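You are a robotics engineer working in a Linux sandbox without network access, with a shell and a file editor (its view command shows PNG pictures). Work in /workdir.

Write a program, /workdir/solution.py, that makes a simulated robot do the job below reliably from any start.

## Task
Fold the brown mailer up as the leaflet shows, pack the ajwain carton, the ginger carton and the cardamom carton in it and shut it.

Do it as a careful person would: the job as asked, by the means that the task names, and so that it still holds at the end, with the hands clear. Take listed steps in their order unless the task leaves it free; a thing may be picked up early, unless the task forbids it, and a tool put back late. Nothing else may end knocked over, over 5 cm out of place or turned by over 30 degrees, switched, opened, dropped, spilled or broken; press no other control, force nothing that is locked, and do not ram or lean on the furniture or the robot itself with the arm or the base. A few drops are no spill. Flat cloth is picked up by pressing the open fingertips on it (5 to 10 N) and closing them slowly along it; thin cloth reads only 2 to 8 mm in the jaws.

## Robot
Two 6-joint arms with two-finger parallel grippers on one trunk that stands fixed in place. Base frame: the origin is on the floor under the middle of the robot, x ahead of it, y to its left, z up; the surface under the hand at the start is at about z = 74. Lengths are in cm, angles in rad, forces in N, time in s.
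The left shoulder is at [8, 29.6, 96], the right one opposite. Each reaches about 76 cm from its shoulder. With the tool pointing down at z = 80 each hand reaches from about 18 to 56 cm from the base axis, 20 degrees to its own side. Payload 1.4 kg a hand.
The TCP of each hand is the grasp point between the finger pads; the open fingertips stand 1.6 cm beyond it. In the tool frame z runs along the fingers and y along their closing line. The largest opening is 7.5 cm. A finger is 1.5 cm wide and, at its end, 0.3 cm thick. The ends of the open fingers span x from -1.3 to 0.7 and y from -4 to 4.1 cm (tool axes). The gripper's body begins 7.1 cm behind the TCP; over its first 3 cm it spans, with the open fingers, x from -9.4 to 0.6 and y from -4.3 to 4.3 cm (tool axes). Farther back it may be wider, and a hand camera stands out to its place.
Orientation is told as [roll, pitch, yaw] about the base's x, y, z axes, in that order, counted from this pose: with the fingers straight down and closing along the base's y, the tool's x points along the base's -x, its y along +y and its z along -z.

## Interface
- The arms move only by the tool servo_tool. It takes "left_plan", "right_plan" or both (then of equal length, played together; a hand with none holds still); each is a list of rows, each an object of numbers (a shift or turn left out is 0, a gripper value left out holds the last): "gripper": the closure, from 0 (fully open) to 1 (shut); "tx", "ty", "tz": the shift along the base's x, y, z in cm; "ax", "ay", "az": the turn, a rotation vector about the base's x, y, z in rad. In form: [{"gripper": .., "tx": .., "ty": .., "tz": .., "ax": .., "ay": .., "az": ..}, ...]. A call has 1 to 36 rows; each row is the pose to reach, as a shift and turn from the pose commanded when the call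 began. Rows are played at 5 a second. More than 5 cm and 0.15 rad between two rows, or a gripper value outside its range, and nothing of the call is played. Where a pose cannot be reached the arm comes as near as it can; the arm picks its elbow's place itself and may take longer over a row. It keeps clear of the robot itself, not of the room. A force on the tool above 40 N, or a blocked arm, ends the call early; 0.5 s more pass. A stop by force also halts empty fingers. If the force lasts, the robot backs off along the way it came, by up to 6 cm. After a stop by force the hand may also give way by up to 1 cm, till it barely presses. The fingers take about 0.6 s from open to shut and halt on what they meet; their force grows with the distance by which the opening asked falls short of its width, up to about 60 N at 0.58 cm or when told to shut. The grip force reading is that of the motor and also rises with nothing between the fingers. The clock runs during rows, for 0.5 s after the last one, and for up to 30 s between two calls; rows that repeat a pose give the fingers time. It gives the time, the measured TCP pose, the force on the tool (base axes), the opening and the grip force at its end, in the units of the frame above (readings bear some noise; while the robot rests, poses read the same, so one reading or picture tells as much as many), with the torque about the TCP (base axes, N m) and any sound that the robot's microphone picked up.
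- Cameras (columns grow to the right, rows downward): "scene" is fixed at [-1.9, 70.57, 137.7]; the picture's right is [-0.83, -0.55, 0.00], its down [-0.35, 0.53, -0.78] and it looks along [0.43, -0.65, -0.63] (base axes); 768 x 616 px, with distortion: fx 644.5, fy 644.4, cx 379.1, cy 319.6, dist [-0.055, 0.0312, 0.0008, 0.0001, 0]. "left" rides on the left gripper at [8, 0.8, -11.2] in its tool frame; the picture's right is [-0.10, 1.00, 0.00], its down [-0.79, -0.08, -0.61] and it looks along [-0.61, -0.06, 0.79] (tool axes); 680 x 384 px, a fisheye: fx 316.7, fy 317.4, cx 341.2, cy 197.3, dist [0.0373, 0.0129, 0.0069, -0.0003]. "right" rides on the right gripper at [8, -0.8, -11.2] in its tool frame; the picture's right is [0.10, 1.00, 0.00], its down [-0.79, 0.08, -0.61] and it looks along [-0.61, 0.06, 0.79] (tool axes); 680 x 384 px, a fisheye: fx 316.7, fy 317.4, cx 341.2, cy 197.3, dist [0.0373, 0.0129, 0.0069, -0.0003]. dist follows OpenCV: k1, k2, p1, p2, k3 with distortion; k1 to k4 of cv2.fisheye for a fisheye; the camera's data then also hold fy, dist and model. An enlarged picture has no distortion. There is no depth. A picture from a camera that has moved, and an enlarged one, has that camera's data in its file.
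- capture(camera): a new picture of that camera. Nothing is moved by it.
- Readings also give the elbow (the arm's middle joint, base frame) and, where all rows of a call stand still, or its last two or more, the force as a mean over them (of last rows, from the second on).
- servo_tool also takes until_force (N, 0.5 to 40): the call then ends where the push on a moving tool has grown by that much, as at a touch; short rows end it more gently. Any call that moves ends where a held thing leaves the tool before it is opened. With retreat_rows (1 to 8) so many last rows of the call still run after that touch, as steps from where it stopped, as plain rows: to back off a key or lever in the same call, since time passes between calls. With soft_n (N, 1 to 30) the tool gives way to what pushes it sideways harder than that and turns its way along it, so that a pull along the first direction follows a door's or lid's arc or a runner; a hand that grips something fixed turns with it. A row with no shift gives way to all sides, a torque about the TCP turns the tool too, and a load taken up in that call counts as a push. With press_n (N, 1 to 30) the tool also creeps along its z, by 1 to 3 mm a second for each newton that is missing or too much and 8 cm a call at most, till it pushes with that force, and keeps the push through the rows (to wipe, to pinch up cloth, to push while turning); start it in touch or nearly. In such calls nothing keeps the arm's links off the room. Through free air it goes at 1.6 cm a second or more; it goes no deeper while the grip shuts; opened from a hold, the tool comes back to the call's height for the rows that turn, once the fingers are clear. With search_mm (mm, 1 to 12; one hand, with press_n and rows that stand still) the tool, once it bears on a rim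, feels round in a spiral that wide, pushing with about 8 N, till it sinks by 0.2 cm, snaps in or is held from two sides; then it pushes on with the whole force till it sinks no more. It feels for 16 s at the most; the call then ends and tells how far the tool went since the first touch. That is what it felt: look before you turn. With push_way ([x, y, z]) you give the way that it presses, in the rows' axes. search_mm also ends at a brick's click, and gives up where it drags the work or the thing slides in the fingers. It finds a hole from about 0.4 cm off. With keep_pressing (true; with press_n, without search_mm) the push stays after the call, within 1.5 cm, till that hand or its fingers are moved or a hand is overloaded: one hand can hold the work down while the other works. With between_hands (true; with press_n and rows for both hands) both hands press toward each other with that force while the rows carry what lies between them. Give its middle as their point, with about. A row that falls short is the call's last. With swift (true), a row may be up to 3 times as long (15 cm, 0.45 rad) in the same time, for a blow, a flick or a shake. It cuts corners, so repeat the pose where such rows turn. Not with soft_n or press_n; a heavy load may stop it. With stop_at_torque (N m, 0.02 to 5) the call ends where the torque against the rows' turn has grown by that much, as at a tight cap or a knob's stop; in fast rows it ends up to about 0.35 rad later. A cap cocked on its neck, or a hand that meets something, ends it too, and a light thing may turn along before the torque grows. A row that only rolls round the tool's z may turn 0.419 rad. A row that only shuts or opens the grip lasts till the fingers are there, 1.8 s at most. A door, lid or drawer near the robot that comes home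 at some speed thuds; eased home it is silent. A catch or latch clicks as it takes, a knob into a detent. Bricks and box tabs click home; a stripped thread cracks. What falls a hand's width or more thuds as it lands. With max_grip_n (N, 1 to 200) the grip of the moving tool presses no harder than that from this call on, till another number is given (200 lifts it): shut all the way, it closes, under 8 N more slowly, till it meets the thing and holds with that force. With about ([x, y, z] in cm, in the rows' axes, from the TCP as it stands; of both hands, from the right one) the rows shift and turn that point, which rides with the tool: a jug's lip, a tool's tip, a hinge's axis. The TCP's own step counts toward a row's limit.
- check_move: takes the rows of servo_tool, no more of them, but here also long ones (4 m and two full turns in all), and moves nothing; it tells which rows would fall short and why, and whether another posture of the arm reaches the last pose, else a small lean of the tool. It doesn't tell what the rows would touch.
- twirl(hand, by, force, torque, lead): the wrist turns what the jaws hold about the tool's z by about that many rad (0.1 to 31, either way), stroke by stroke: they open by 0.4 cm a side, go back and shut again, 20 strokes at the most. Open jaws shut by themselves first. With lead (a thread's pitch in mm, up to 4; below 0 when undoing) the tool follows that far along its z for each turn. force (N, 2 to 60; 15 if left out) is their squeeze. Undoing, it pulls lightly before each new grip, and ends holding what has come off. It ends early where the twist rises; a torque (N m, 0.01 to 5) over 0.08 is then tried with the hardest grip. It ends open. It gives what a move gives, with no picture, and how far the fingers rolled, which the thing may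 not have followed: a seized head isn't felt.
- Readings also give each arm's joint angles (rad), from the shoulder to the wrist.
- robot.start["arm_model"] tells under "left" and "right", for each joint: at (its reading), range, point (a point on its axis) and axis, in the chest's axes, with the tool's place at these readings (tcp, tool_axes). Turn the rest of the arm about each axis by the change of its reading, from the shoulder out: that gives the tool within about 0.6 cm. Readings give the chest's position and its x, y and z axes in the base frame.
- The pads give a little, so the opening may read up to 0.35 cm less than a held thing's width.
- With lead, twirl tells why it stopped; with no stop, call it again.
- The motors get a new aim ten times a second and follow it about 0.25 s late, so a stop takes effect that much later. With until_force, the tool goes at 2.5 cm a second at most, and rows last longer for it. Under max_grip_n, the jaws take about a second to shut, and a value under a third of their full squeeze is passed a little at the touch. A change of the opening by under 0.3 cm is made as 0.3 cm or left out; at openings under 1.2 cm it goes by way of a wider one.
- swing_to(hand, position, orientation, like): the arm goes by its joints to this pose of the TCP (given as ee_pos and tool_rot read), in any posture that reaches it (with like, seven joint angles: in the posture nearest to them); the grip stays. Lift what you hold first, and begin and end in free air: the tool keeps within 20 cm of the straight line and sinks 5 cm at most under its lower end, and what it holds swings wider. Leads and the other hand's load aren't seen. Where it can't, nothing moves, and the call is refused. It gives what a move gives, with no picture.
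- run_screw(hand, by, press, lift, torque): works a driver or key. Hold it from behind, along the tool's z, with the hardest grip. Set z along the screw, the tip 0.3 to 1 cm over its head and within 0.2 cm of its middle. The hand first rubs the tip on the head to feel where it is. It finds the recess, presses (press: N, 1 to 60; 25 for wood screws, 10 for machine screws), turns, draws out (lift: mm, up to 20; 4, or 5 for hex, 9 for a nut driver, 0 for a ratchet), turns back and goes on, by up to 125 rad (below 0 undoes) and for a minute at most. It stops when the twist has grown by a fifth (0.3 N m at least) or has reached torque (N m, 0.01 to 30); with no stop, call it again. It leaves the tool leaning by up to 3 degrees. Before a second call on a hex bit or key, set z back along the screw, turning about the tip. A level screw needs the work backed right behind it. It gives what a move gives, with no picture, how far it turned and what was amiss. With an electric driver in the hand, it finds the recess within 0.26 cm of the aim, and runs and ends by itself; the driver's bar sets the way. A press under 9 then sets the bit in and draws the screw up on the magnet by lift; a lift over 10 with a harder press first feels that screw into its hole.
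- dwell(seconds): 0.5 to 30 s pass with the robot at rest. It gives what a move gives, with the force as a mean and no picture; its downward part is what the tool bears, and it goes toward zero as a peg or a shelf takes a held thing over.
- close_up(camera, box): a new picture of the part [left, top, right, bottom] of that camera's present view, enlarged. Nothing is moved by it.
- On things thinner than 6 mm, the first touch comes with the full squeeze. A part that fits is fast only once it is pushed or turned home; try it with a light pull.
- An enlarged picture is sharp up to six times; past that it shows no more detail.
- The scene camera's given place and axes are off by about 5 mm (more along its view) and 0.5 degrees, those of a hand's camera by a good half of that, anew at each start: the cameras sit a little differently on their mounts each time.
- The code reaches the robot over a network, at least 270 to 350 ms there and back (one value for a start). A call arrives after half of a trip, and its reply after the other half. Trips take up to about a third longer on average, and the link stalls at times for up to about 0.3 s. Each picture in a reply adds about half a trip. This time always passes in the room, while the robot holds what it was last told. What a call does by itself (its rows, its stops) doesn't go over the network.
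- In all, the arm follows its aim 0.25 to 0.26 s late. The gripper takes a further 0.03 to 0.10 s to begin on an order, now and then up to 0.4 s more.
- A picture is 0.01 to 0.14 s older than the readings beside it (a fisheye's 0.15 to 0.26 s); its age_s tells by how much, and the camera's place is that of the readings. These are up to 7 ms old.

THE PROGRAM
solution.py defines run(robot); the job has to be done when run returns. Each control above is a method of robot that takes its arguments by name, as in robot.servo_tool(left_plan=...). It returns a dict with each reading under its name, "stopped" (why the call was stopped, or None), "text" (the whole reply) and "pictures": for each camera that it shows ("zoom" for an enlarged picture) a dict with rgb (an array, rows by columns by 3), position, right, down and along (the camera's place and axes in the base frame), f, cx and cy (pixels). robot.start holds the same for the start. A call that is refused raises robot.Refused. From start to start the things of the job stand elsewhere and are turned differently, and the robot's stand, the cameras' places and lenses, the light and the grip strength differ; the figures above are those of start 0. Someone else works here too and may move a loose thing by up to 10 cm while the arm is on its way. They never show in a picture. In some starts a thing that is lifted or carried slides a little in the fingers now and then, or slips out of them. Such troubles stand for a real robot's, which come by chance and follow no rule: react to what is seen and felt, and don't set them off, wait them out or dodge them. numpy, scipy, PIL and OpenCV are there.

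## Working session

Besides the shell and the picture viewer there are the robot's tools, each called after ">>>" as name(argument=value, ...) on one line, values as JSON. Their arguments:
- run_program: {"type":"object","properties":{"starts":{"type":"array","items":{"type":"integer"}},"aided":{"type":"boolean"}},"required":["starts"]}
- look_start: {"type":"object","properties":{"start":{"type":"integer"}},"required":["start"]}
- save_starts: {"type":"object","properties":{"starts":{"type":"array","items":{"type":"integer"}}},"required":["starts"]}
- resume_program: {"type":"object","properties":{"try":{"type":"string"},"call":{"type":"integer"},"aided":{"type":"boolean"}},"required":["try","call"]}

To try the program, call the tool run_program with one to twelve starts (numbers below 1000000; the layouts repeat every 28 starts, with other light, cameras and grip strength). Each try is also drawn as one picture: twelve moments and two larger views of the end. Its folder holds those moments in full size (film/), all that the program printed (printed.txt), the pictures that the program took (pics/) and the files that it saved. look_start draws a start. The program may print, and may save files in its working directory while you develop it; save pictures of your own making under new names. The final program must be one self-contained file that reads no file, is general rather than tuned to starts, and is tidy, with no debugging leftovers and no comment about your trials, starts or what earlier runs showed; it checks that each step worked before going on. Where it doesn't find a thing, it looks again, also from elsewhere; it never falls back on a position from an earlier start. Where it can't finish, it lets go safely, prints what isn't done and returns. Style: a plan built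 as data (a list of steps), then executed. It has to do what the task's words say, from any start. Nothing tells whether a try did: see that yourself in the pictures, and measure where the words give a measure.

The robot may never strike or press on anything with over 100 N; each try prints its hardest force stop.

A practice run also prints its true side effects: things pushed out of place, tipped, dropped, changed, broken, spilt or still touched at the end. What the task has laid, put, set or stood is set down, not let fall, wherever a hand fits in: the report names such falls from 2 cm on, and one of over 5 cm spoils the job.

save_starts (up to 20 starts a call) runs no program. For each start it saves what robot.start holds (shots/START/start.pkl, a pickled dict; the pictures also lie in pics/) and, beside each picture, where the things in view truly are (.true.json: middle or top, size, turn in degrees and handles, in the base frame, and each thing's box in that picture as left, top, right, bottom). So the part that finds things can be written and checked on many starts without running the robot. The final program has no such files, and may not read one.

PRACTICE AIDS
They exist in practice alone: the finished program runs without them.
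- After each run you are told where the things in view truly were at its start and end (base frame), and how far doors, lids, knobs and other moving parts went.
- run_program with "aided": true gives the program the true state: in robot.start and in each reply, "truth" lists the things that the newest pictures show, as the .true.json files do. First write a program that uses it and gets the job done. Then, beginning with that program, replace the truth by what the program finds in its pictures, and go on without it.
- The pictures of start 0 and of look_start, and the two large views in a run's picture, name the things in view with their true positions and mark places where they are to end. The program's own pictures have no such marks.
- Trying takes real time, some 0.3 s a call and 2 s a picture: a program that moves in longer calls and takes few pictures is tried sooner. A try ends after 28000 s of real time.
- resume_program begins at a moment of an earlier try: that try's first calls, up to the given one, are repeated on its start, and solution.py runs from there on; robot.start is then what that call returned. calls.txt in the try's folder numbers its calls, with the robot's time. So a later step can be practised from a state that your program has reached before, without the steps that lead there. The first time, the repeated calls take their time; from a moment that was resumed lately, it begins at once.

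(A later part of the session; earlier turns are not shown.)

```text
truly, at the start (base frame, cm): brown mailer middle [42.5, -2.1, 74.1], turned -95.0 degrees; ajwain carton middle [39.5, 36.0, 74.8], turned -95.0 degrees; brown mailer inside top [42.9, -2.2, 74.3], turned -95.0 degrees; ginger carton middle [57.6, 39.5, 74.8], turned 38.0 degrees; cardamom carton middle [51.5, -37.9, 74.8], turned -41.0 degrees; brown mailer left inner wall middle [44.4, 19.2, 74.1], turned to 0.0 degrees (shut 90.0, open 0.0); brown mailer left wall top middle [44.1, 15.3, 74.1], turned to 0.0 degrees (shut 90.0, open 0.0); brown mailer left front ear middle [34.5, 10.6, 74.1], turned to -0.0 degrees (shut 90.0, open 0.0); brown mailer left outer wall middle [43.7, 11.3, 74.1], turned to -0.0 degrees (shut 90.0, open 0.0); brown mailer right front ear middle [32.4, -13.3, 74.1], turned to -0.0 degrees (shut 90.0, open 0.0); brown mailer front wall middle [33.3, -1.3, 74.1], turned to -0.0 degrees (shut 90.0, open 0.0); brown mailer left back ear middle [52.7, 9.1, 74.1], turned to 0.0 degrees (shut 90.0, open 0.0); brown mailer right outer wall middle [41.4, -15.6, 74.1], turned to -0.0 degrees (shut 90.0, open 0.0); brown mailer right wall top middle [41.0, -19.5, 74.1], turned to 0.0 degrees (shut 90.0, open 0.0); brown mailer right inner wall middle [40.7, -23.4, 74.1], turned to 0.0 degrees (shut 90.0, open 0.0); brown mailer left lid wing middle [61.9, 7.7, 74.1], turned to 0.0 degrees (shut 90.0, open 0.0)
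truly, at the end (base frame, cm): brown mailer middle [41.6, 7.1, 74.1], turned -157.0 degrees; ajwain carton middle [39.7, 45.7, 74.8], turned 180.0 degrees; brown mailer inside top [41.7, 6.7, 74.3], turned -157.0 degrees; ginger carton middle [57.6, 39.5, 74.8], turned 38.0 degrees; cardamom carton middle [39.4, -45.8, 74.8], turned 0.0 degrees; brown mailer left front ear middle [49.2, 20.1, 75.0], turned to 0.0 degrees (shut 90.0, open 0.0); brown mailer front wall middle [38.0, 15.5, 75.1], turned to 14.5 degrees (shut 90.0, open 0.0); brown mailer right lid wing middle [33.6, -3.4, 86.8], turned to 0.0 degrees (shut 90.0, open 0.0); brown mailer left lid wing middle [54.6, 5.5, 86.7], turned to -1.0 degrees (shut 90.0, open 0.0); brown mailer tuck flap middle [44.6, -0.1, 95.5], turned to 11.7 degrees (shut 90.0, open 0.0); brown mailer lid middle [44.1, 1.1, 86.8], turned to -15.0 degrees (shut 90.0, open 0.0); brown mailer left outer wall middle [54.0, 12.3, 74.2], turned to 0.0 degrees (shut 90.0, open 0.0); brown mailer right back ear middle [33.7, -3.9, 77.7], turned to -36.7 degrees (shut 90.0, open 0.0); brown mailer right front ear middle [27.0, 10.7, 75.0], turned to 0.0 degrees (shut 90.0, open 0.0); brown mailer back wall middle [43.7, 2.0, 77.8], turned to 92.6 degrees (shut 90.0, open 0.0); brown mailer left wall top middle [57.7, 13.8, 74.2], turned to 0.1 degrees (shut 90.0, open 0.0)
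truly, parts that move: brown mailer left inner wall turns from 90 (shut) to 0 (open) degrees: 0 at the start, 0 to 0.1 on the way, 0 at the end; brown mailer left wall top turns from 90 (shut) to 0 (open) degrees: 0 at the start, 0 to 0.1 on the way, 0.1 at the end; brown mailer left front ear turns from 90 (shut) to 0 (open) degrees: -0 at the start, -0 to -0 on the way, 0 at the end; brown mailer left outer wall turns from 90 (shut) to 0 (open) degrees: -0 at the start, -0 to 0.1 on the way, 0 at the end; brown mailer right front ear turns from 90 (shut) to 0 (open) degrees: -0 at the start, -0 to 0.1 on the way, 0 at the end; brown mailer front wall turns from 90 (shut) to 0 (open) degrees: -0 at the start, -0 to 41.4 on the way, 14.5 at the end; brown mailer left back ear turns from 90 (shut) to 0 (open) degrees: 0 at the start, -65.4 to 0.1 on the way, -36.7 at the end; brown mailer right outer wall turns from 90 (shut) to 0 (open) degrees: -0 at the start, -0 to 0.1 on the way, 0 at the end
Stopped, because the back stands at 119 degrees. Not done: raise the back wall; raise the front wall; turn the box to face the robot; fold in the left front ear; fold in the left back ear; fold in the right front ear; fold in the right back ear; lift the edge of the left side; lift the edge of the right side; set the back wall upright; roll and lock the left side; roll and lock the right side; pack the ajwain carton; pack the ginger carton; make room for the third carton; pack the cardamom carton; keep the ajwain carton off the right wall; keep the ginger carton off the left wall; fold the left lid wing; fold the right lid wing; fold the tuck flap; shut the lid

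start 214: the program ran to its end; ended at 1277 s after 597 calls; force stops 0; side effects: none; picture: runs/116_start214/film.png
truly, at the start (base frame, cm): brown mailer middle [33.2, -0.1, 74.1], turned -112.0 degrees; ajwain carton middle [57.1, 18.7, 74.8], turned 146.0 degrees; brown mailer inside top [33.6, -0.2, 74.3], turned -112.0 degrees; ginger carton middle [36.2, 32.6, 74.8], turned 143.0 degrees; cardamom carton middle [42.6, -28.7, 74.8], turned 168.0 degrees; brown mailer right outer wall middle [28.2, -12.6, 74.1], turned to -0.0 degrees (shut 90.0, open 0.0); brown mailer right back ear middle [37.2, -14.6, 74.1], turned to 0.0 degrees (shut 90.0, open 0.0); brown mailer right wall top middle [26.7, -16.3, 74.1], turned to 0.0 degrees (shut 90.0, open 0.0); brown mailer right inner wall middle [25.2, -19.9, 74.1], turned to 0.0 degrees (shut 90.0, open 0.0); brown mailer right front ear middle [20.2, -7.7, 74.1], turned to -0.0 degrees (shut 90.0, open 0.0); brown mailer back wall middle [41.9, -3.6, 74.1], turned to -0.0 degrees (shut 90.0, open 0.0); brown mailer front wall middle [24.6, 3.4, 74.1], turned to -0.0 degrees (shut 90.0, open 0.0); brown mailer right lid wing middle [46.0, -17.6, 74.1], turned to 0.0 degrees (shut 90.0, open 0.0); brown mailer lid middle [50.3, -7.0, 74.1], turned to -0.0 degrees (shut 90.0, open 0.0); brown mailer left back ear middle [46.2, 7.6, 74.1], turned to 0.0 degrees (shut 90.0, open 0.0); brown mailer left outer wall middle [38.3, 12.5, 74.1], turned to -0.0 degrees (shut 90.0, open 0.0)
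truly, at the end (base frame, cm): brown mailer right wall top middle [41.1, -9.4, 81.4], turned to 90.5 degrees (shut 90.0, open 0.0); brown mailer left wall top middle [41.9, 9.6, 81.4], turned to 91.7 degrees (shut 90.0, open 0.0); brown mailer right outer wall middle [41.0, -9.7, 77.8], turned to 89.6 degrees (shut 90.0, open 0.0); brown mailer left outer wall middle [41.9, 10.0, 77.8], turned to 89.6 degrees (shut 90.0, open 0.0); brown mailer right lid wing middle [41.3, -8.5, 78.5], turned to 91.2 degrees (shut 90.0, open 0.0); brown mailer left lid wing middle [42.1, 8.8, 78.5], turned to 89.2 degrees (shut 90.0, open 0.0); brown mailer right inner wall middle [41.1, -9.0, 77.9], turned to 88.9 degrees (shut 90.0, open 0.0); brown mailer left inner wall middle [41.9, 9.3, 77.8], turned to 87.8 degrees (shut 90.0, open 0.0); brown mailer lid middle [41.5, 0.1, 81.2], turned to 91.5 degrees (shut 90.0, open 0.0); brown mailer back wall middle [47.1, -0.1, 77.8], turned to 90.9 degrees (shut 90.0, open 0.0); brown mailer front wall middle [35.8, 0.4, 77.8], turned to 89.4 degrees (shut 90.0, open 0.0)
truly, parts that move: brown mailer right outer wall turns from 90 (shut) to 0 (open) degrees: -0 at the start, -0 to 90.4 on the way, 89.6 at the end; brown mailer right back ear turns from 90 (shut) to 0 (open) degrees: 0 at the start, -70 to 159.2 on the way, 89.5 at the end; brown mailer right wall top turns from 90 (shut) to 0 (open) degrees: 0 at the start, 0 to 98.9 on the way, 90.5 at the end; brown mailer right inner wall turns from 90 (shut) to 0 (open) degrees: 0 at the start, 0 to 107.3 on the way, 88.9 at the end; brown mailer right front ear turns from 90 (shut) to 0 (open) degrees: -0 at the start, -49.5 to 158.4 on the way, 89.5 at the end; brown mailer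 back wall turns from 90 (shut) to 0 (open) degrees: -0 at the start, -0 to 158.8 on the way, 90.9 at the end; brown mailer front wall turns from 90 (shut) to 0 (open) degrees: -0 at the start, -0 to 152.6 on the way, 89.4 at the end; brown mailer right lid wing turns from 90 (shut) to 0 (open) degrees: 0 at the start, 0 to 152.9 on the way, 91.2 at the end
The mailer is folded, packed and shut.

start 215: the program ran to its end; ended at 1260 s after 565 calls; force stops 0; side effects: none; picture: runs/116_start215/film.png
truly, at the start (base frame, cm): brown mailer middle [42.3, 3.1, 74.1], turned -17.0 degrees; ajwain carton middle [39.1, 41.8, 74.8], turned 155.0 degrees; brown mailer inside top [42.4, 3.5, 74.3], turned -17.0 degrees; ginger carton middle [58.1, 36.8, 74.8], turned 127.0 degrees; cardamom carton middle [41.8, -30.4, 74.8], turned -180.0 degrees; brown mailer left front ear middle [28.1, -2.0, 74.1], turned to -0.0 degrees (shut 90.0, open 0.0); brown mailer left lid wing middle [36.9, 24.1, 74.1], turned to 0.0 degrees (shut 90.0, open 0.0); brown mailer front wall middle [39.5, -5.8, 74.1], turned to 0.0 degrees (shut 90.0, open 0.0); brown mailer left back ear middle [33.6, 15.4, 74.1], turned to 0.0 degrees (shut 90.0, open 0.0); brown mailer left outer wall middle [29.4, 7.1, 74.1], turned to -0.0 degrees (shut 90.0, open 0.0); brown mailer left wall top middle [25.6, 8.3, 74.1], turned to 0.0 degrees (shut 90.0, open 0.0); brown mailer lid middle [47.8, 20.7, 74.1], turned to -0.0 degrees (shut 90.0, open 0.0); brown mailer left inner wall middle [21.9, 9.5, 74.1], turned to 0.0 degrees (shut 90.0, open 0.0); brown mailer right front ear middle [51.0, -9.2, 74.1], turned to -0.0 degrees (shut 90.0, open 0.0); brown mailer back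 wall middle [45.1, 12.0, 74.1], turned to -0.0 degrees (shut 90.0, open 0.0); brown mailer tuck flap middle [50.4, 29.1, 74.1], turned to -0.0 degrees (shut 90.0, open 0.0)
truly, at the end (base frame, cm): brown mailer left wall top middle [40.3, 9.7, 81.5], turned to 90.3 degrees (shut 90.0, open 0.0); brown mailer right wall top middle [40.3, -9.3, 81.4], turned to 90.5 degrees (shut 90.0, open 0.0); brown mailer left outer wall middle [40.3, 10.1, 77.8], turned to 89.6 degrees (shut 90.0, open 0.0); brown mailer right outer wall middle [40.3, -9.6, 77.8], turned to 89.6 degrees (shut 90.0, open 0.0); brown mailer left lid wing middle [40.5, 9.0, 78.5], turned to 89.2 degrees (shut 90.0, open 0.0); brown mailer right lid wing middle [40.5, -8.5, 78.5], turned to 90.0 degrees (shut 90.0, open 0.0); brown mailer left inner wall middle [40.3, 9.4, 77.9], turned to 89.1 degrees (shut 90.0, open 0.0); brown mailer right inner wall middle [40.3, -8.9, 77.9], turned to 88.9 degrees (shut 90.0, open 0.0); brown mailer lid middle [40.3, 0.2, 81.2], turned to 91.5 degrees (shut 90.0, open 0.0); brown mailer back wall middle [45.9, 0.2, 77.8], turned to 90.9 degrees (shut 90.0, open 0.0); brown mailer front wall middle [34.6, 0.2, 77.8], turned to 89.4 degrees (shut 90.0, open 0.0)
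truly, parts that move: brown mailer left front ear turns from 90 (shut) to 0 (open) degrees: -0 at the start, -53.8 to 154 on the way, 89.5 at the end; brown mailer left lid wing turns from 90 (shut) to 0 (open) degrees: 0 at the start, -5.3 to 150.2 on the way, 89.2 at the end; brown mailer front wall turns from 90 (shut) to 0 (open) degrees: 0 at the start, 0 to 153.6 on the way, 89.4 at the end; brown mailer left back ear turns from 90 (shut) to 0 (open) degrees: 0 at the start, -62.5 to 152.6 on the way, 89.5 at the end; brown mailer left outer wall turns from 90 (shut) to 0 (open) degrees: -0 at the start, -0 to 90.3 on the way, 89.6 at the end; brown mailer left wall top turns from 90 (shut) to 0 (open) degrees: 0 at the start, 0 to 99.3 on the way, 90.3 at the end; brown mailer lid turns from 90 (shut) to 0 (open) degrees: -0 at the start, -29.6 to 91.5 on the way, 91.5 at the end; brown mailer left inner wall turns from 90 (shut) to 0 (open) degrees: 0 at the start, 0 to 112.1 on the way, 89.1 at the end
The mailer is folded, packed and shut.

start 216: the program ran to its end; ended at 1310 s after 601 calls; force stops 0; side effects: none; picture: runs/116_start216/film.png
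truly, at the start (base frame, cm): brown mailer middle [42.6, 3.2, 74.1], turned 80.0 degrees; ajwain carton middle [27.3, 44.2, 74.8], turned 95.0 degrees; brown mailer inside top [42.2, 3.2, 74.3], turned 80.0 degrees; ginger carton middle [47.0, 36.0, 74.8], turned 40.0 degrees; cardamom carton middle [22.0, -18.2, 74.8], turned 54.0 degrees; brown mailer left lid wing middle [22.4, -4.9, 74.1], turned to 0.0 degrees (shut 90.0, open 0.0); brown mailer left back ear middle [31.4, -7.1, 74.1], turned to 0.0 degrees (shut 90.0, open 0.0); brown mailer back wall middle [33.4, 4.8, 74.1], turned to -0.0 degrees (shut 90.0, open 0.0); brown mailer lid middle [24.4, 6.4, 74.1], turned to -0.0 degrees (shut 90.0, open 0.0); brown mailer left outer wall middle [40.2, -10.1, 74.1], turned to -0.0 degrees (shut 90.0, open 0.0); brown mailer right lid wing middle [26.4, 17.6, 74.1], turned to 0.0 degrees (shut 90.0, open 0.0); brown mailer left wall top middle [39.5, -14.1, 74.1], turned to 0.0 degrees (shut 90.0, open 0.0); brown mailer right back ear middle [35.6, 16.6, 74.1], turned to 0.0 degrees (shut 90.0, open 0.0); brown mailer tuck flap middle [15.8, 7.9, 74.1], turned to -0.0 degrees (shut 90.0, open 0.0); brown mailer left inner wall middle [38.8, -17.9, 74.1], turned to 0.0 degrees (shut 90.0, open 0.0); brown mailer right inner wall middle [46.3, 24.2, 74.1], turned to 0.0 degrees (shut 90.0, open 0.0)
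truly, at the end (base frame, cm): brown mailer left wall top middle [40.9, 9.7, 81.4], turned to 93.3 degrees (shut 90.0, open 0.0); brown mailer right wall top middle [41.2, -9.4, 81.5], turned to 90.0 degrees (shut 90.0, open 0.0); brown mailer left outer wall middle [40.9, 10.0, 77.8], turned to 89.6 degrees (shut 90.0, open 0.0); brown mailer left lid wing middle [41.1, 8.8, 78.5], turned to 90.1 degrees (shut 90.0, open 0.0); brown mailer right outer wall middle [41.2, -9.7, 77.8], turned to 89.6 degrees (shut 90.0, open 0.0); brown mailer left inner wall middle [40.9, 9.3, 77.8], turned to 86.1 degrees (shut 90.0, open 0.0); brown mailer right lid wing middle [41.4, -8.5, 78.5], turned to 90.5 degrees (shut 90.0, open 0.0); brown mailer right inner wall middle [41.2, -9.0, 77.9], turned to 89.4 degrees (shut 90.0, open 0.0); brown mailer lid middle [41.1, 0.1, 81.2], turned to 91.5 degrees (shut 90.0, open 0.0); brown mailer back wall middle [46.6, 0.2, 77.8], turned to 90.9 degrees (shut 90.0, open 0.0); brown mailer tuck flap middle [35.7, 0.1, 77.7], turned to 88.1 degrees (shut 90.0, open 0.0); brown mailer front wall middle [35.4, 0.0, 77.8], turned to 89.4 degrees (shut 90.0, open 0.0); leaflet middle [77.0, -1.3, 87.3], turned -91.0 degrees
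truly, parts that move: brown mailer left lid wing turns from 90 (shut) to 0 (open) degrees: 0 at the start, -8.3 to 151.3 on the way, 90.1 at the end; brown mailer left back ear turns from 90 (shut) to 0 (open) degrees: 0 at the start, -69.4 to 153.6 on the way, 89.5 at the end; brown mailer back wall turns from 90 (shut) to 0 (open) degrees: -0 at the start, -0 to 158.5 on the way, 90.9 at the end; brown mailer lid turns from 90 (shut) to 0 (open) degrees: -0 at the start, -34.9 to 91.5 on the way, 91.5 at the end; brown mailer left outer wall turns from 90 (shut) to 0 (open) degrees: -0 at the start, -0 to 90.3 on the way, 89.6 at the end; brown mailer right lid wing turns from 90 (shut) to 0 (open) degrees: 0 at the start, -6.7 to 151.8 on the way, 90.5 at the end; brown mailer left wall top turns from 90 (shut) to 0 (open) degrees: 0 at the start, 0 to 99.4 on the way, 93.3 at the end; brown mailer right back ear turns from 90 (shut) to 0 (open) degrees: 0 at the start, -69.4 to 156.8 on the way, 89.5 at the end
The mailer is folded, packed and shut.

start 217: the program ran to its end; ended at 1379 s after 667 calls; force stops 0; side effects: none; picture: runs/116_start217/film.png
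truly, at the start (base frame, cm): brown mailer middle [44.2, -9.6, 74.1], turned -24.0 degrees; ajwain carton middle [23.2, 13.3, 74.8], turned 24.0 degrees; brown mailer inside top [44.4, -9.2, 74.3], turned -24.0 degrees; ginger carton middle [25.4, 33.5, 74.8], turned -61.0 degrees; cardamom carton middle [22.4, -41.4, 74.8], turned -121.0 degrees; brown mailer front wall middle [40.4, -18.0, 74.1], turned to 0.0 degrees (shut 90.0, open 0.0); brown mailer left front ear middle [29.5, -13.0, 74.1], turned to -0.0 degrees (shut 90.0, open 0.0); brown mailer left back ear middle [37.0, 3.7, 74.1], turned to 0.0 degrees (shut 90.0, open 0.0); brown mailer left lid wing middle [41.3, 11.9, 74.1], turned to 0.0 degrees (shut 90.0, open 0.0); brown mailer left inner wall middle [24.7, -0.8, 74.1], turned to 0.0 degrees (shut 90.0, open 0.0); brown mailer left wall top middle [28.2, -2.4, 74.1], turned to 0.0 degrees (shut 90.0, open 0.0); brown mailer left outer wall middle [31.9, -4.1, 74.1], turned to -0.0 degrees (shut 90.0, open 0.0); brown mailer right front ear middle [51.4, -22.8, 74.1], turned to -0.0 degrees (shut 90.0, open 0.0); brown mailer lid middle [51.7, 7.3, 74.1], turned to -0.0 degrees (shut 90.0, open 0.0); brown mailer back wall middle [48.0, -1.1, 74.1], turned to -0.0 degrees (shut 90.0, open 0.0); brown mailer right outer wall middle [56.5, -15.1, 74.1], turned to -0.0 degrees (shut 90.0, open 0.0)
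truly, at the end (base frame, cm): brown mailer right wall top middle [39.7, -10.6, 81.4], turned to 91.4 degrees (shut 90.0, open 0.0); brown mailer left wall top middle [41.1, 8.4, 81.5], turned to 89.9 degrees (shut 90.0, open 0.0); brown mailer right outer wall middle [39.7, -10.9, 77.8], turned to 89.6 degrees (shut 90.0, open 0.0); brown mailer right lid wing middle [40.0, -9.7, 78.5], turned to 91.1 degrees (shut 90.0, open 0.0); brown mailer right inner wall middle [39.7, -10.2, 77.8], turned to 88.0 degrees (shut 90.0, open 0.0); brown mailer left outer wall middle [41.1, 8.8, 77.8], turned to 89.6 degrees (shut 90.0, open 0.0); brown mailer left lid wing middle [41.2, 7.6, 78.5], turned to 90.4 degrees (shut 90.0, open 0.0); brown mailer left inner wall middle [41.0, 8.1, 77.9], turned to 89.5 degrees (shut 90.0, open 0.0); brown mailer lid middle [40.4, -1.1, 81.2], turned to 91.5 degrees (shut 90.0, open 0.0); brown mailer back wall middle [46.0, -1.5, 77.8], turned to 90.9 degrees (shut 90.0, open 0.0); brown mailer front wall middle [34.7, -0.7, 77.8], turned to 89.4 degrees (shut 90.0, open 0.0); leaflet middle [78.6, -15.0, 87.3], turned -94.0 degrees
truly, parts that move: brown mailer front wall turns from 90 (shut) to 0 (open) degrees: 0 at the start, 0 to 151.8 on the way, 89.4 at the end; brown mailer left front ear turns from 90 (shut) to 0 (open) degrees: -0 at the start, -46.6 to 153.6 on the way, 89.5 at the end; brown mailer left back ear turns from 90 (shut) to 0 (open) degrees: 0 at the start, -62.8 to 152 on the way, 89.5 at the end; brown mailer left lid wing turns from 90 (shut) to 0 (open) degrees: 0 at the start, -1.7 to 151.7 on the way, 90.4 at the end; brown mailer left inner wall turns from 90 (shut) to 0 (open) degrees: 0 at the start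, 0 to 107.9 on the way, 89.5 at the end; brown mailer left wall top turns from 90 (shut) to 0 (open) degrees: 0 at the start, 0 to 99.1 on the way, 89.9 at the end; brown mailer left outer wall turns from 90 (shut) to 0 (open) degrees: -0 at the start, -0 to 90.3 on the way, 89.6 at the end; brown mailer right front ear turns from 90 (shut) to 0 (open) degrees: -0 at the start, -46.6 to 159.1 on the way, 89.5 at the end
The mailer is folded, packed and shut.

start 218: the program ran to its end; ended at 1324 s after 584 calls; force stops 1, the hardest at 40 N; side effects: none; picture: runs/116_start218/film.png
truly, at the start (base frame, cm): brown mailer middle [39.7, 2.4, 74.1], turned -138.0 degrees; ajwain carton middle [28.1, 27.5, 74.8], turned -50.0 degrees; brown mailer inside top [40.0, 2.1, 74.3], turned -138.0 degrees; ginger carton middle [45.0, 30.8, 74.8], turned 22.0 degrees; cardamom carton middle [62.0, -30.4, 74.8], turned 51.0 degrees; brown mailer right outer wall middle [29.7, -6.6, 74.1], turned to -0.0 degrees (shut 90.0, open 0.0); brown mailer right wall top middle [26.7, -9.2, 74.1], turned to 0.0 degrees (shut 90.0, open 0.0); brown mailer right back ear middle [36.9, -12.4, 74.1], turned to 0.0 degrees (shut 90.0, open 0.0); brown mailer right inner wall middle [23.8, -11.9, 74.1], turned to 0.0 degrees (shut 90.0, open 0.0); brown mailer right front ear middle [24.7, 1.2, 74.1], turned to -0.0 degrees (shut 90.0, open 0.0); brown mailer right lid wing middle [43.5, -18.9, 74.1], turned to 0.0 degrees (shut 90.0, open 0.0); brown mailer back wall middle [45.9, -4.6, 74.1], turned to -0.0 degrees (shut 90.0, open 0.0); brown mailer front wall middle [33.6, 9.3, 74.1], turned to 0.0 degrees (shut 90.0, open 0.0); brown mailer lid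 middle [52.0, -11.4, 74.1], turned to -0.0 degrees (shut 90.0, open 0.0); brown mailer left front ear middle [42.6, 17.2, 74.1], turned to -0.0 degrees (shut 90.0, open 0.0); brown mailer tuck flap middle [57.9, -17.9, 74.1], turned to -0.0 degrees (shut 90.0, open 0.0)
truly, at the end (base frame, cm): brown mailer left wall top middle [40.3, 9.7, 81.4], turned to 91.5 degrees (shut 90.0, open 0.0); brown mailer right wall top middle [40.1, -9.4, 81.4], turned to 90.7 degrees (shut 90.0, open 0.0); brown mailer left outer wall middle [40.3, 10.0, 77.8], turned to 89.6 degrees (shut 90.0, open 0.0); brown mailer right outer wall middle [40.0, -9.7, 77.8], turned to 89.6 degrees (shut 90.0, open 0.0); brown mailer left lid wing middle [40.5, 8.8, 78.5], turned to 91.3 degrees (shut 90.0, open 0.0); brown mailer right lid wing middle [40.3, -8.5, 78.5], turned to 90.9 degrees (shut 90.0, open 0.0); brown mailer left inner wall middle [40.3, 9.3, 77.8], turned to 87.9 degrees (shut 90.0, open 0.0); brown mailer right inner wall middle [40.1, -9.0, 77.8], turned to 88.7 degrees (shut 90.0, open 0.0); brown mailer lid middle [40.2, 0.2, 81.2], turned to 91.5 degrees (shut 90.0, open 0.0); brown mailer back wall middle [45.8, 0.1, 77.8], turned to 90.9 degrees (shut 90.0, open 0.0); brown mailer tuck flap middle [34.8, 0.2, 77.7], turned to 88.1 degrees (shut 90.0, open 0.0); brown mailer front wall middle [34.5, 0.2, 77.8], turned to 89.4 degrees (shut 90.0, open 0.0)
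truly, parts that move: brown mailer right outer wall turns from 90 (shut) to 0 (open) degrees: -0 at the start, -0 to 90.4 on the way, 89.6 at the end; brown mailer right wall top turns from 90 (shut) to 0 (open) degrees: 0 at the start, 0 to 99.4 on the way, 90.7 at the end; brown mailer right back ear turns from 90 (shut) to 0 (open) degrees: 0 at the start, -69.1 to 157.8 on the way, 89.5 at the end; brown mailer right inner wall turns from 90 (shut) to 0 (open) degrees: 0 at the start, 0 to 110.4 on the way, 88.7 at the end; brown mailer right front ear turns from 90 (shut) to 0 (open) degrees: -0 at the start, -55.5 to 156.3 on the way, 89.5 at the end; brown mailer right lid wing turns from 90 (shut) to 0 (open) degrees: 0 at the start, 0 to 152.5 on the way, 90.9 at the end; brown mailer back wall turns from 90 (shut) to 0 (open) degrees: -0 at the start, -0 to 158.5 on the way, 90.9 at the end; brown mailer front wall turns from 90 (shut) to 0 (open) degrees: 0 at the start, 0 to 154.2 on the way, 89.4 at the end
The mailer is folded, packed and shut.

start 219: the program ran to its end; ended at 1171 s after 535 calls; force stops 0; side effects: none; picture: runs/116_start219/film.png
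truly, at the start (base frame, cm): brown mailer middle [43.7, -6.1, 74.1], turned -81.0 degrees; ajwain carton middle [53.4, 18.2, 74.8], turned 136.0 degrees; brown mailer inside top [44.1, -6.0, 74.3], turned -81.0 degrees; ginger carton middle [44.7, 37.7, 74.8], turned 56.0 degrees; cardamom carton middle [42.5, -41.9, 74.8], turned -119.0 degrees; brown mailer left front ear middle [32.8, 4.3, 74.1], turned to -0.0 degrees (shut 90.0, open 0.0); brown mailer left inner wall middle [40.3, 15.0, 74.1], turned to 0.0 degrees (shut 90.0, open 0.0); brown mailer left wall top middle [40.9, 11.2, 74.1], turned to 0.0 degrees (shut 90.0, open 0.0); brown mailer left outer wall middle [41.6, 7.2, 74.1], turned to -0.0 degrees (shut 90.0, open 0.0); brown mailer front wall middle [34.6, -7.6, 74.1], turned to 0.0 degrees (shut 90.0, open 0.0); brown mailer right front ear middle [36.6, -19.4, 74.1], turned to -0.0 degrees (shut 90.0, open 0.0); brown mailer right outer wall middle [45.9, -19.4, 74.1], turned to -0.0 degrees (shut 90.0, open 0.0); brown mailer left back ear middle [50.8, 7.3, 74.1], turned to 0.0 degrees (shut 90.0, open 0.0); brown mailer right wall top middle [46.5, -23.3, 74.1], turned to 0.0 degrees (shut 90.0, open 0.0); brown mailer right inner wall middle [47.2, -27.2, 74.1], turned to 0.0 degrees (shut 90.0, open 0.0); brown mailer back wall middle [52.9, -4.6, 74.1], turned to -0.0 degrees (shut 90.0, open 0.0)
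truly, at the end (base frame, cm): brown mailer right wall top middle [40.9, -17.2, 81.4], turned to 91.0 degrees (shut 90.0, open 0.0); brown mailer right lid wing middle [41.1, -16.4, 78.7], turned to 89.9 degrees (shut 90.0, open 0.0); brown mailer right outer wall middle [40.9, -17.5, 77.8], turned to 89.6 degrees (shut 90.0, open 0.0); brown mailer lid middle [41.8, -7.7, 81.4], turned to 89.6 degrees (shut 90.0, open 0.0); brown mailer back wall middle [47.3, -8.2, 77.8], turned to 91.0 degrees (shut 90.0, open 0.0); brown mailer tuck flap middle [36.4, -7.2, 78.0], turned to 90.1 degrees (shut 90.0, open 0.0); brown mailer front wall middle [36.1, -7.2, 77.8], turned to 89.3 degrees (shut 90.0, open 0.0); brown mailer left wall top middle [42.6, 1.8, 81.4], turned to 93.6 degrees (shut 90.0, open 0.0); brown mailer left outer wall middle [42.6, 2.1, 77.8], turned to 89.6 degrees (shut 90.0, open 0.0); brown mailer left lid wing middle [42.6, 1.0, 78.7], turned to 89.1 degrees (shut 90.0, open 0.0); brown mailer left inner wall middle [42.5, 1.4, 77.8], turned to 85.9 degrees (shut 90.0, open 0.0)
truly, parts that move: brown mailer left front ear turns from 90 (shut) to 0 (open) degrees: -0 at the start, -42.2 to 155.1 on the way, 89.5 at the end; brown mailer left inner wall turns from 90 (shut) to 0 (open) degrees: 0 at the start, 0 to 104.9 on the way, 85.9 at the end; brown mailer left wall top turns from 90 (shut) to 0 (open) degrees: 0 at the start, 0 to 99.5 on the way, 93.6 at the end; brown mailer left outer wall turns from 90 (shut) to 0 (open) degrees: -0 at the start, -0 to 90.3 on the way, 89.6 at the end; brown mailer front wall turns from 90 (shut) to 0 (open) degrees: 0 at the start, 0 to 150.6 on the way, 89.3 at the end; brown mailer right front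 ear turns from 90 (shut) to 0 (open) degrees: -0 at the start, -42.2 to 159.7 on the way, 89.5 at the end; brown mailer right outer wall turns from 90 (shut) to 0 (open) degrees: -0 at the start, -0 to 90.3 on the way, 89.6 at the end; brown mailer left back ear turns from 90 (shut) to 0 (open) degrees: 0 at the start, -66.5 to 152.2 on the way, 89.5 at the end
The mailer is folded, packed and shut.

start 220: the program ran to its end; ended at 1383 s after 640 calls; force stops 1, the hardest at 40 N; side effects: none; picture: runs/116_start220/film.png
truly, at the start (base frame, cm): brown mailer middle [46.0, 8.2, 74.1], turned -48.0 degrees; ajwain carton middle [44.4, 49.8, 74.8], turned 76.0 degrees; brown mailer inside top [46.3, 8.5, 74.3], turned -48.0 degrees; ginger carton middle [54.8, 42.7, 74.8], turned -143.0 degrees; cardamom carton middle [48.0, -16.8, 74.8], turned 147.0 degrees; brown mailer left inner wall middle [31.6, 24.0, 74.1], turned to 0.0 degrees (shut 90.0, open 0.0); brown mailer left wall top middle [34.3, 21.1, 74.1], turned to 0.0 degrees (shut 90.0, open 0.0); brown mailer left outer wall middle [36.9, 18.2, 74.1], turned to -0.0 degrees (shut 90.0, open 0.0); brown mailer front wall middle [39.2, 2.0, 74.1], turned to 0.0 degrees (shut 90.0, open 0.0); brown mailer left front ear middle [31.2, 10.9, 74.1], turned to -0.0 degrees (shut 90.0, open 0.0); brown mailer left back ear middle [44.7, 23.3, 74.1], turned to 0.0 degrees (shut 90.0, open 0.0); brown mailer right front ear middle [47.3, -6.9, 74.1], turned to -0.0 degrees (shut 90.0, open 0.0); brown mailer left lid wing middle [51.9, 29.0, 74.1], turned to 0.0 degrees (shut 90.0, open 0.0); brown mailer back wall middle [52.9, 14.5, 74.1], turned to -0.0 degrees (shut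 90.0, open 0.0); brown mailer right outer wall middle [55.1, -1.8, 74.1], turned to -0.0 degrees (shut 90.0, open 0.0); brown mailer right wall top middle [57.8, -4.7, 74.1], turned to 0.0 degrees (shut 90.0, open 0.0)
truly, at the end (base frame, cm): brown mailer right wall top middle [41.0, -9.6, 81.5], turned to 89.6 degrees (shut 90.0, open 0.0); brown mailer left wall top middle [40.5, 9.4, 81.4], turned to 93.1 degrees (shut 90.0, open 0.0); brown mailer right outer wall middle [41.0, -10.0, 77.8], turned to 89.6 degrees (shut 90.0, open 0.0); brown mailer left outer wall middle [40.5, 9.7, 77.8], turned to 89.6 degrees (shut 90.0, open 0.0); brown mailer right lid wing middle [41.2, -8.8, 78.5], turned to 90.7 degrees (shut 90.0, open 0.0); brown mailer right inner wall middle [41.0, -9.3, 77.9], turned to 89.8 degrees (shut 90.0, open 0.0); brown mailer left lid wing middle [40.7, 8.5, 78.5], turned to 90.9 degrees (shut 90.0, open 0.0); brown mailer left inner wall middle [40.5, 9.0, 77.8], turned to 86.3 degrees (shut 90.0, open 0.0); brown mailer lid middle [40.8, -0.1, 81.2], turned to 91.4 degrees (shut 90.0, open 0.0); brown mailer front wall middle [35.1, -0.3, 77.8], turned to 89.3 degrees (shut 90.0, open 0.0); brown mailer back wall middle [46.3, 0.0, 77.8], turned to 91.0 degrees (shut 90.0, open 0.0)
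truly, parts that move: brown mailer left inner wall turns from 90 (shut) to 0 (open) degrees: 0 at the start, 0 to 107.2 on the way, 86.3 at the end; brown mailer left wall top turns from 90 (shut) to 0 (open) degrees: 0 at the start, 0 to 99.2 on the way, 93.1 at the end; brown mailer left outer wall turns from 90 (shut) to 0 (open) degrees: -0 at the start, -0 to 90.3 on the way, 89.6 at the end; brown mailer front wall turns from 90 (shut) to 0 (open) degrees: 0 at the start, 0 to 152 on the way, 89.3 at the end; brown mailer left front ear turns from 90 (shut) to 0 (open) degrees: -0 at the start, -47.3 to 153.5 on the way, 89.5 at the end; brown mailer left back ear turns from 90 (shut) to 0 (open) degrees: 0 at the start, -60 to 152.4 on the way, 89.5 at the end; brown mailer right front ear turns from 90 (shut) to 0 (open) degrees: -0 at the start, -47.3 to 157.6 on the way, 89.5 at the end; brown mailer left lid wing turns from 90 (shut) to 0 (open) degrees: 0 at the start, -3.7 to 152.4 on the way, 90.9 at the end
The mailer is folded, packed and shut.

start 221: the program ran to its end; ended at 1310 s after 585 calls; force stops 0; side effects: none; picture: runs/116_start221/film.png
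truly, at the start (base frame, cm): brown mailer middle [41.3, 16.7, 74.1], turned -145.0 degrees; ajwain carton middle [27.0, 41.6, 74.8], turned 64.0 degrees; brown mailer inside top [41.5, 16.4, 74.3], turned -145.0 degrees; ginger carton middle [46.3, 41.7, 74.8], turned -140.0 degrees; cardamom carton middle [30.6, -21.5, 74.8], turned -80.0 degrees; brown mailer right inner wall middle [23.8, 4.3, 74.1], turned to 0.0 degrees (shut 90.0, open 0.0); brown mailer right wall top middle [27.0, 6.6, 74.1], turned to 0.0 degrees (shut 90.0, open 0.0); brown mailer right outer wall middle [30.3, 8.9, 74.1], turned to -0.0 degrees (shut 90.0, open 0.0); brown mailer right back ear middle [36.8, 2.3, 74.1], turned to 0.0 degrees (shut 90.0, open 0.0); brown mailer right lid wing middle [42.6, -4.9, 74.1], turned to 0.0 degrees (shut 90.0, open 0.0); brown mailer right front ear middle [26.2, 17.2, 74.1], turned to -0.0 degrees (shut 90.0, open 0.0); brown mailer front wall middle [35.9, 24.3, 74.1], turned to 0.0 degrees (shut 90.0, open 0.0); brown mailer back wall middle [46.7, 9.1, 74.1], turned to -0.0 degrees (shut 90.0, open 0.0); brown mailer left front ear middle [45.8, 31.1, 74.1], turned to -0.0 degrees (shut 90.0, open 0.0); brown mailer lid middle [52.0, 1.7, 74.1], turned to -0.0 degrees (shut 90.0, open 0.0); brown mailer tuck flap middle [57.0, -5.5, 74.1], turned to -0.0 degrees (shut 90.0, open 0.0)
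truly, at the end (base frame, cm): brown mailer right wall top middle [40.8, -9.8, 81.4], turned to 90.5 degrees (shut 90.0, open 0.0); brown mailer left wall top middle [41.9, 9.2, 81.4], turned to 91.9 degrees (shut 90.0, open 0.0); brown mailer right outer wall middle [40.7, -10.2, 77.8], turned to 89.6 degrees (shut 90.0, open 0.0); brown mailer left outer wall middle [41.9, 9.5, 77.8], turned to 89.6 degrees (shut 90.0, open 0.0); brown mailer right lid wing middle [41.0, -9.0, 78.5], turned to 90.5 degrees (shut 90.0, open 0.0); brown mailer left lid wing middle [42.0, 8.3, 78.5], turned to 90.9 degrees (shut 90.0, open 0.0); brown mailer right inner wall middle [40.8, -9.4, 77.9], turned to 88.9 degrees (shut 90.0, open 0.0); brown mailer left inner wall middle [41.9, 8.8, 77.8], turned to 87.5 degrees (shut 90.0, open 0.0); brown mailer lid middle [41.3, -0.3, 81.2], turned to 91.4 degrees (shut 90.0, open 0.0); brown mailer back wall middle [46.9, -0.6, 77.8], turned to 91.0 degrees (shut 90.0, open 0.0); brown mailer front wall middle [35.6, 0.0, 77.8], turned to 89.3 degrees (shut 90.0, open 0.0); brown mailer tuck flap middle [35.9, 0.0, 77.7], turned to 88.3 degrees (shut 90.0, open 0.0); leaflet middle [81.2, 8.6, 87.3], turned -83.0 degrees
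truly, parts that move: brown mailer right inner wall turns from 90 (shut) to 0 (open) degrees: 0 at the start, 0 to 110.4 on the way, 88.9 at the end; brown mailer right wall top turns from 90 (shut) to 0 (open) degrees: 0 at the start, 0 to 99.6 on the way, 90.5 at the end; brown mailer right outer wall turns from 90 (shut) to 0 (open) degrees: -0 at the start, -0 to 90.3 on the way, 89.6 at the end; brown mailer right back ear turns from 90 (shut) to 0 (open) degrees: 0 at the start, -63.7 to 155.6 on the way, 89.5 at the end; brown mailer right lid wing turns from 90 (shut) to 0 (open) degrees: 0 at the start, 0 to 151.7 on the way, 90.5 at the end; brown mailer right front ear turns from 90 (shut) to 0 (open) degrees: -0 at the start, -52.1 to 159.1 on the way, 89.5 at the end; brown mailer front wall turns from 90 (shut) to 0 (open) degrees: 0 at the start, 0 to 153.4 on the way, 89.3 at the end; brown mailer back wall turns from 90 (shut) to 0 (open) degrees: -0 at the start, -0 to 156.8 on the way, 91 at the end
The mailer is folded, packed and shut.
```

View /workdir/runs/116_start219/film.png

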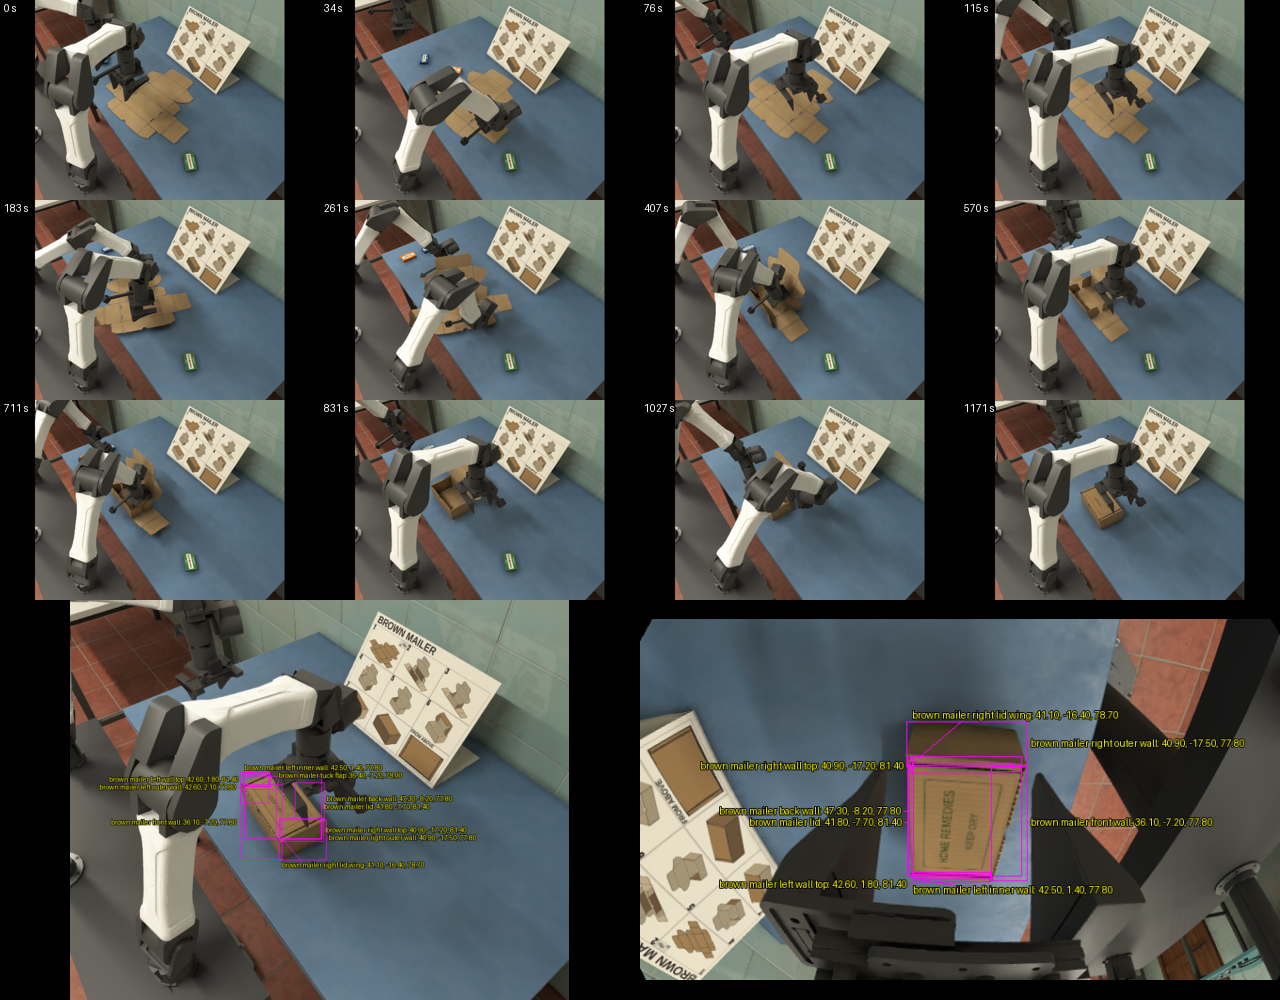

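```bash
cd /workdir; tail -40 runs/116_start219/calls.txt | cut -c1-260; ls runs/116_start219/pics | tail; cat runs/116_start213/printed.txt | head -5; ls runs/116_start213/pics/*.png | tail -30
```

```text
496 1096.5 s servo_tool
497 1097.7 s servo_tool
498 1099.1 s servo_tool
499 1103.0 s servo_tool
500 1103.3 s capture
501 1103.7 s capture
502 1105.7 s servo_tool
503 1106.0 s capture
504 1106.4 s capture
505 1113.2 s servo_tool
506 1114.8 s servo_tool
507 1116.1 s servo_tool
508 1117.3 s servo_tool
509 1118.9 s servo_tool
510 1120.5 s servo_tool
511 1123.7 s servo_tool
512 1124.9 s servo_tool
513 1126.1 s servo_tool
514 1127.4 s servo_tool
515 1129.0 s servo_tool
516 1130.4 s servo_tool
517 1132.2 s servo_tool
518 1133.8 s servo_tool
519 1135.5 s servo_tool
520 1138.9 s servo_tool
521 1140.9 s servo_tool
522 1142.7 s servo_tool
523 1144.3 s servo_tool
524 1145.9 s servo_tool
525 1147.5 s servo_tool
526 1149.5 s servo_tool
527 1151.1 s servo_tool
528 1159.9 s dwell
529 1162.9 s servo_tool
530 1166.8 s servo_tool
531 1167.1 s capture
532 1167.5 s capture
533 1169.5 s servo_tool
534 1169.8 s capture
535 1170.3 s capture
559_right.json
559_right.png
587_left.json
587_left.png
588_right.json
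588_right.png
590_left.json
590_left.png
591_right.json
591_right.png
Stopped, because the back stands at 119 degrees. Not done: raise the back wall; raise the front wall; turn the box to face the robot; fold in the left front ear; fold in the left back ear; fold in the right front ear; fold in the right back ear; lift the edge of the left side; lift the edge of the right side; set the back wall upright; roll and lock the left side; roll and lock the right side; pack the ajwain carton; pack the ginger carton; make room for the third carton; pack the cardamom carton; keep the ajwain carton off the right wall; keep the ginger carton off the left wall; fold the left lid wing; fold the right lid wing; fold the tuck flap; shut the lid
runs/116_start213/pics/112_right.png
runs/116_start213/pics/122_right.png
runs/116_start213/pics/126_left.png
runs/116_start213/pics/127_right.png
runs/116_start213/pics/133_left.png
runs/116_start213/pics/134_right.png
runs/116_start213/pics/140_left.png
runs/116_start213/pics/141_right.png
runs/116_start213/pics/161_left.png
runs/116_start213/pics/162_right.png
runs/116_start213/pics/167_left.png
runs/116_start213/pics/168_right.png
runs/116_start213/pics/186_left.png
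runs/116_start213/pics/187_right.png
runs/116_start213/pics/207_left.png
runs/116_start213/pics/208_right.png
runs/116_start213/pics/237_left.png
runs/116_start213/pics/238_right.png
runs/116_start213/pics/242_left.png
runs/116_start213/pics/243_right.png
runs/116_start213/pics/267_left.png
runs/116_start213/pics/268_right.png
runs/116_start213/pics/273_left.png
runs/116_start213/pics/274_right.png
runs/116_start213/pics/298_left.png
runs/116_start213/pics/299_right.png
runs/116_start213/pics/303_left.png
runs/116_start213/pics/304_right.png
runs/116_start213/pics/328_left.png
runs/116_start213/pics/329_right.png
```

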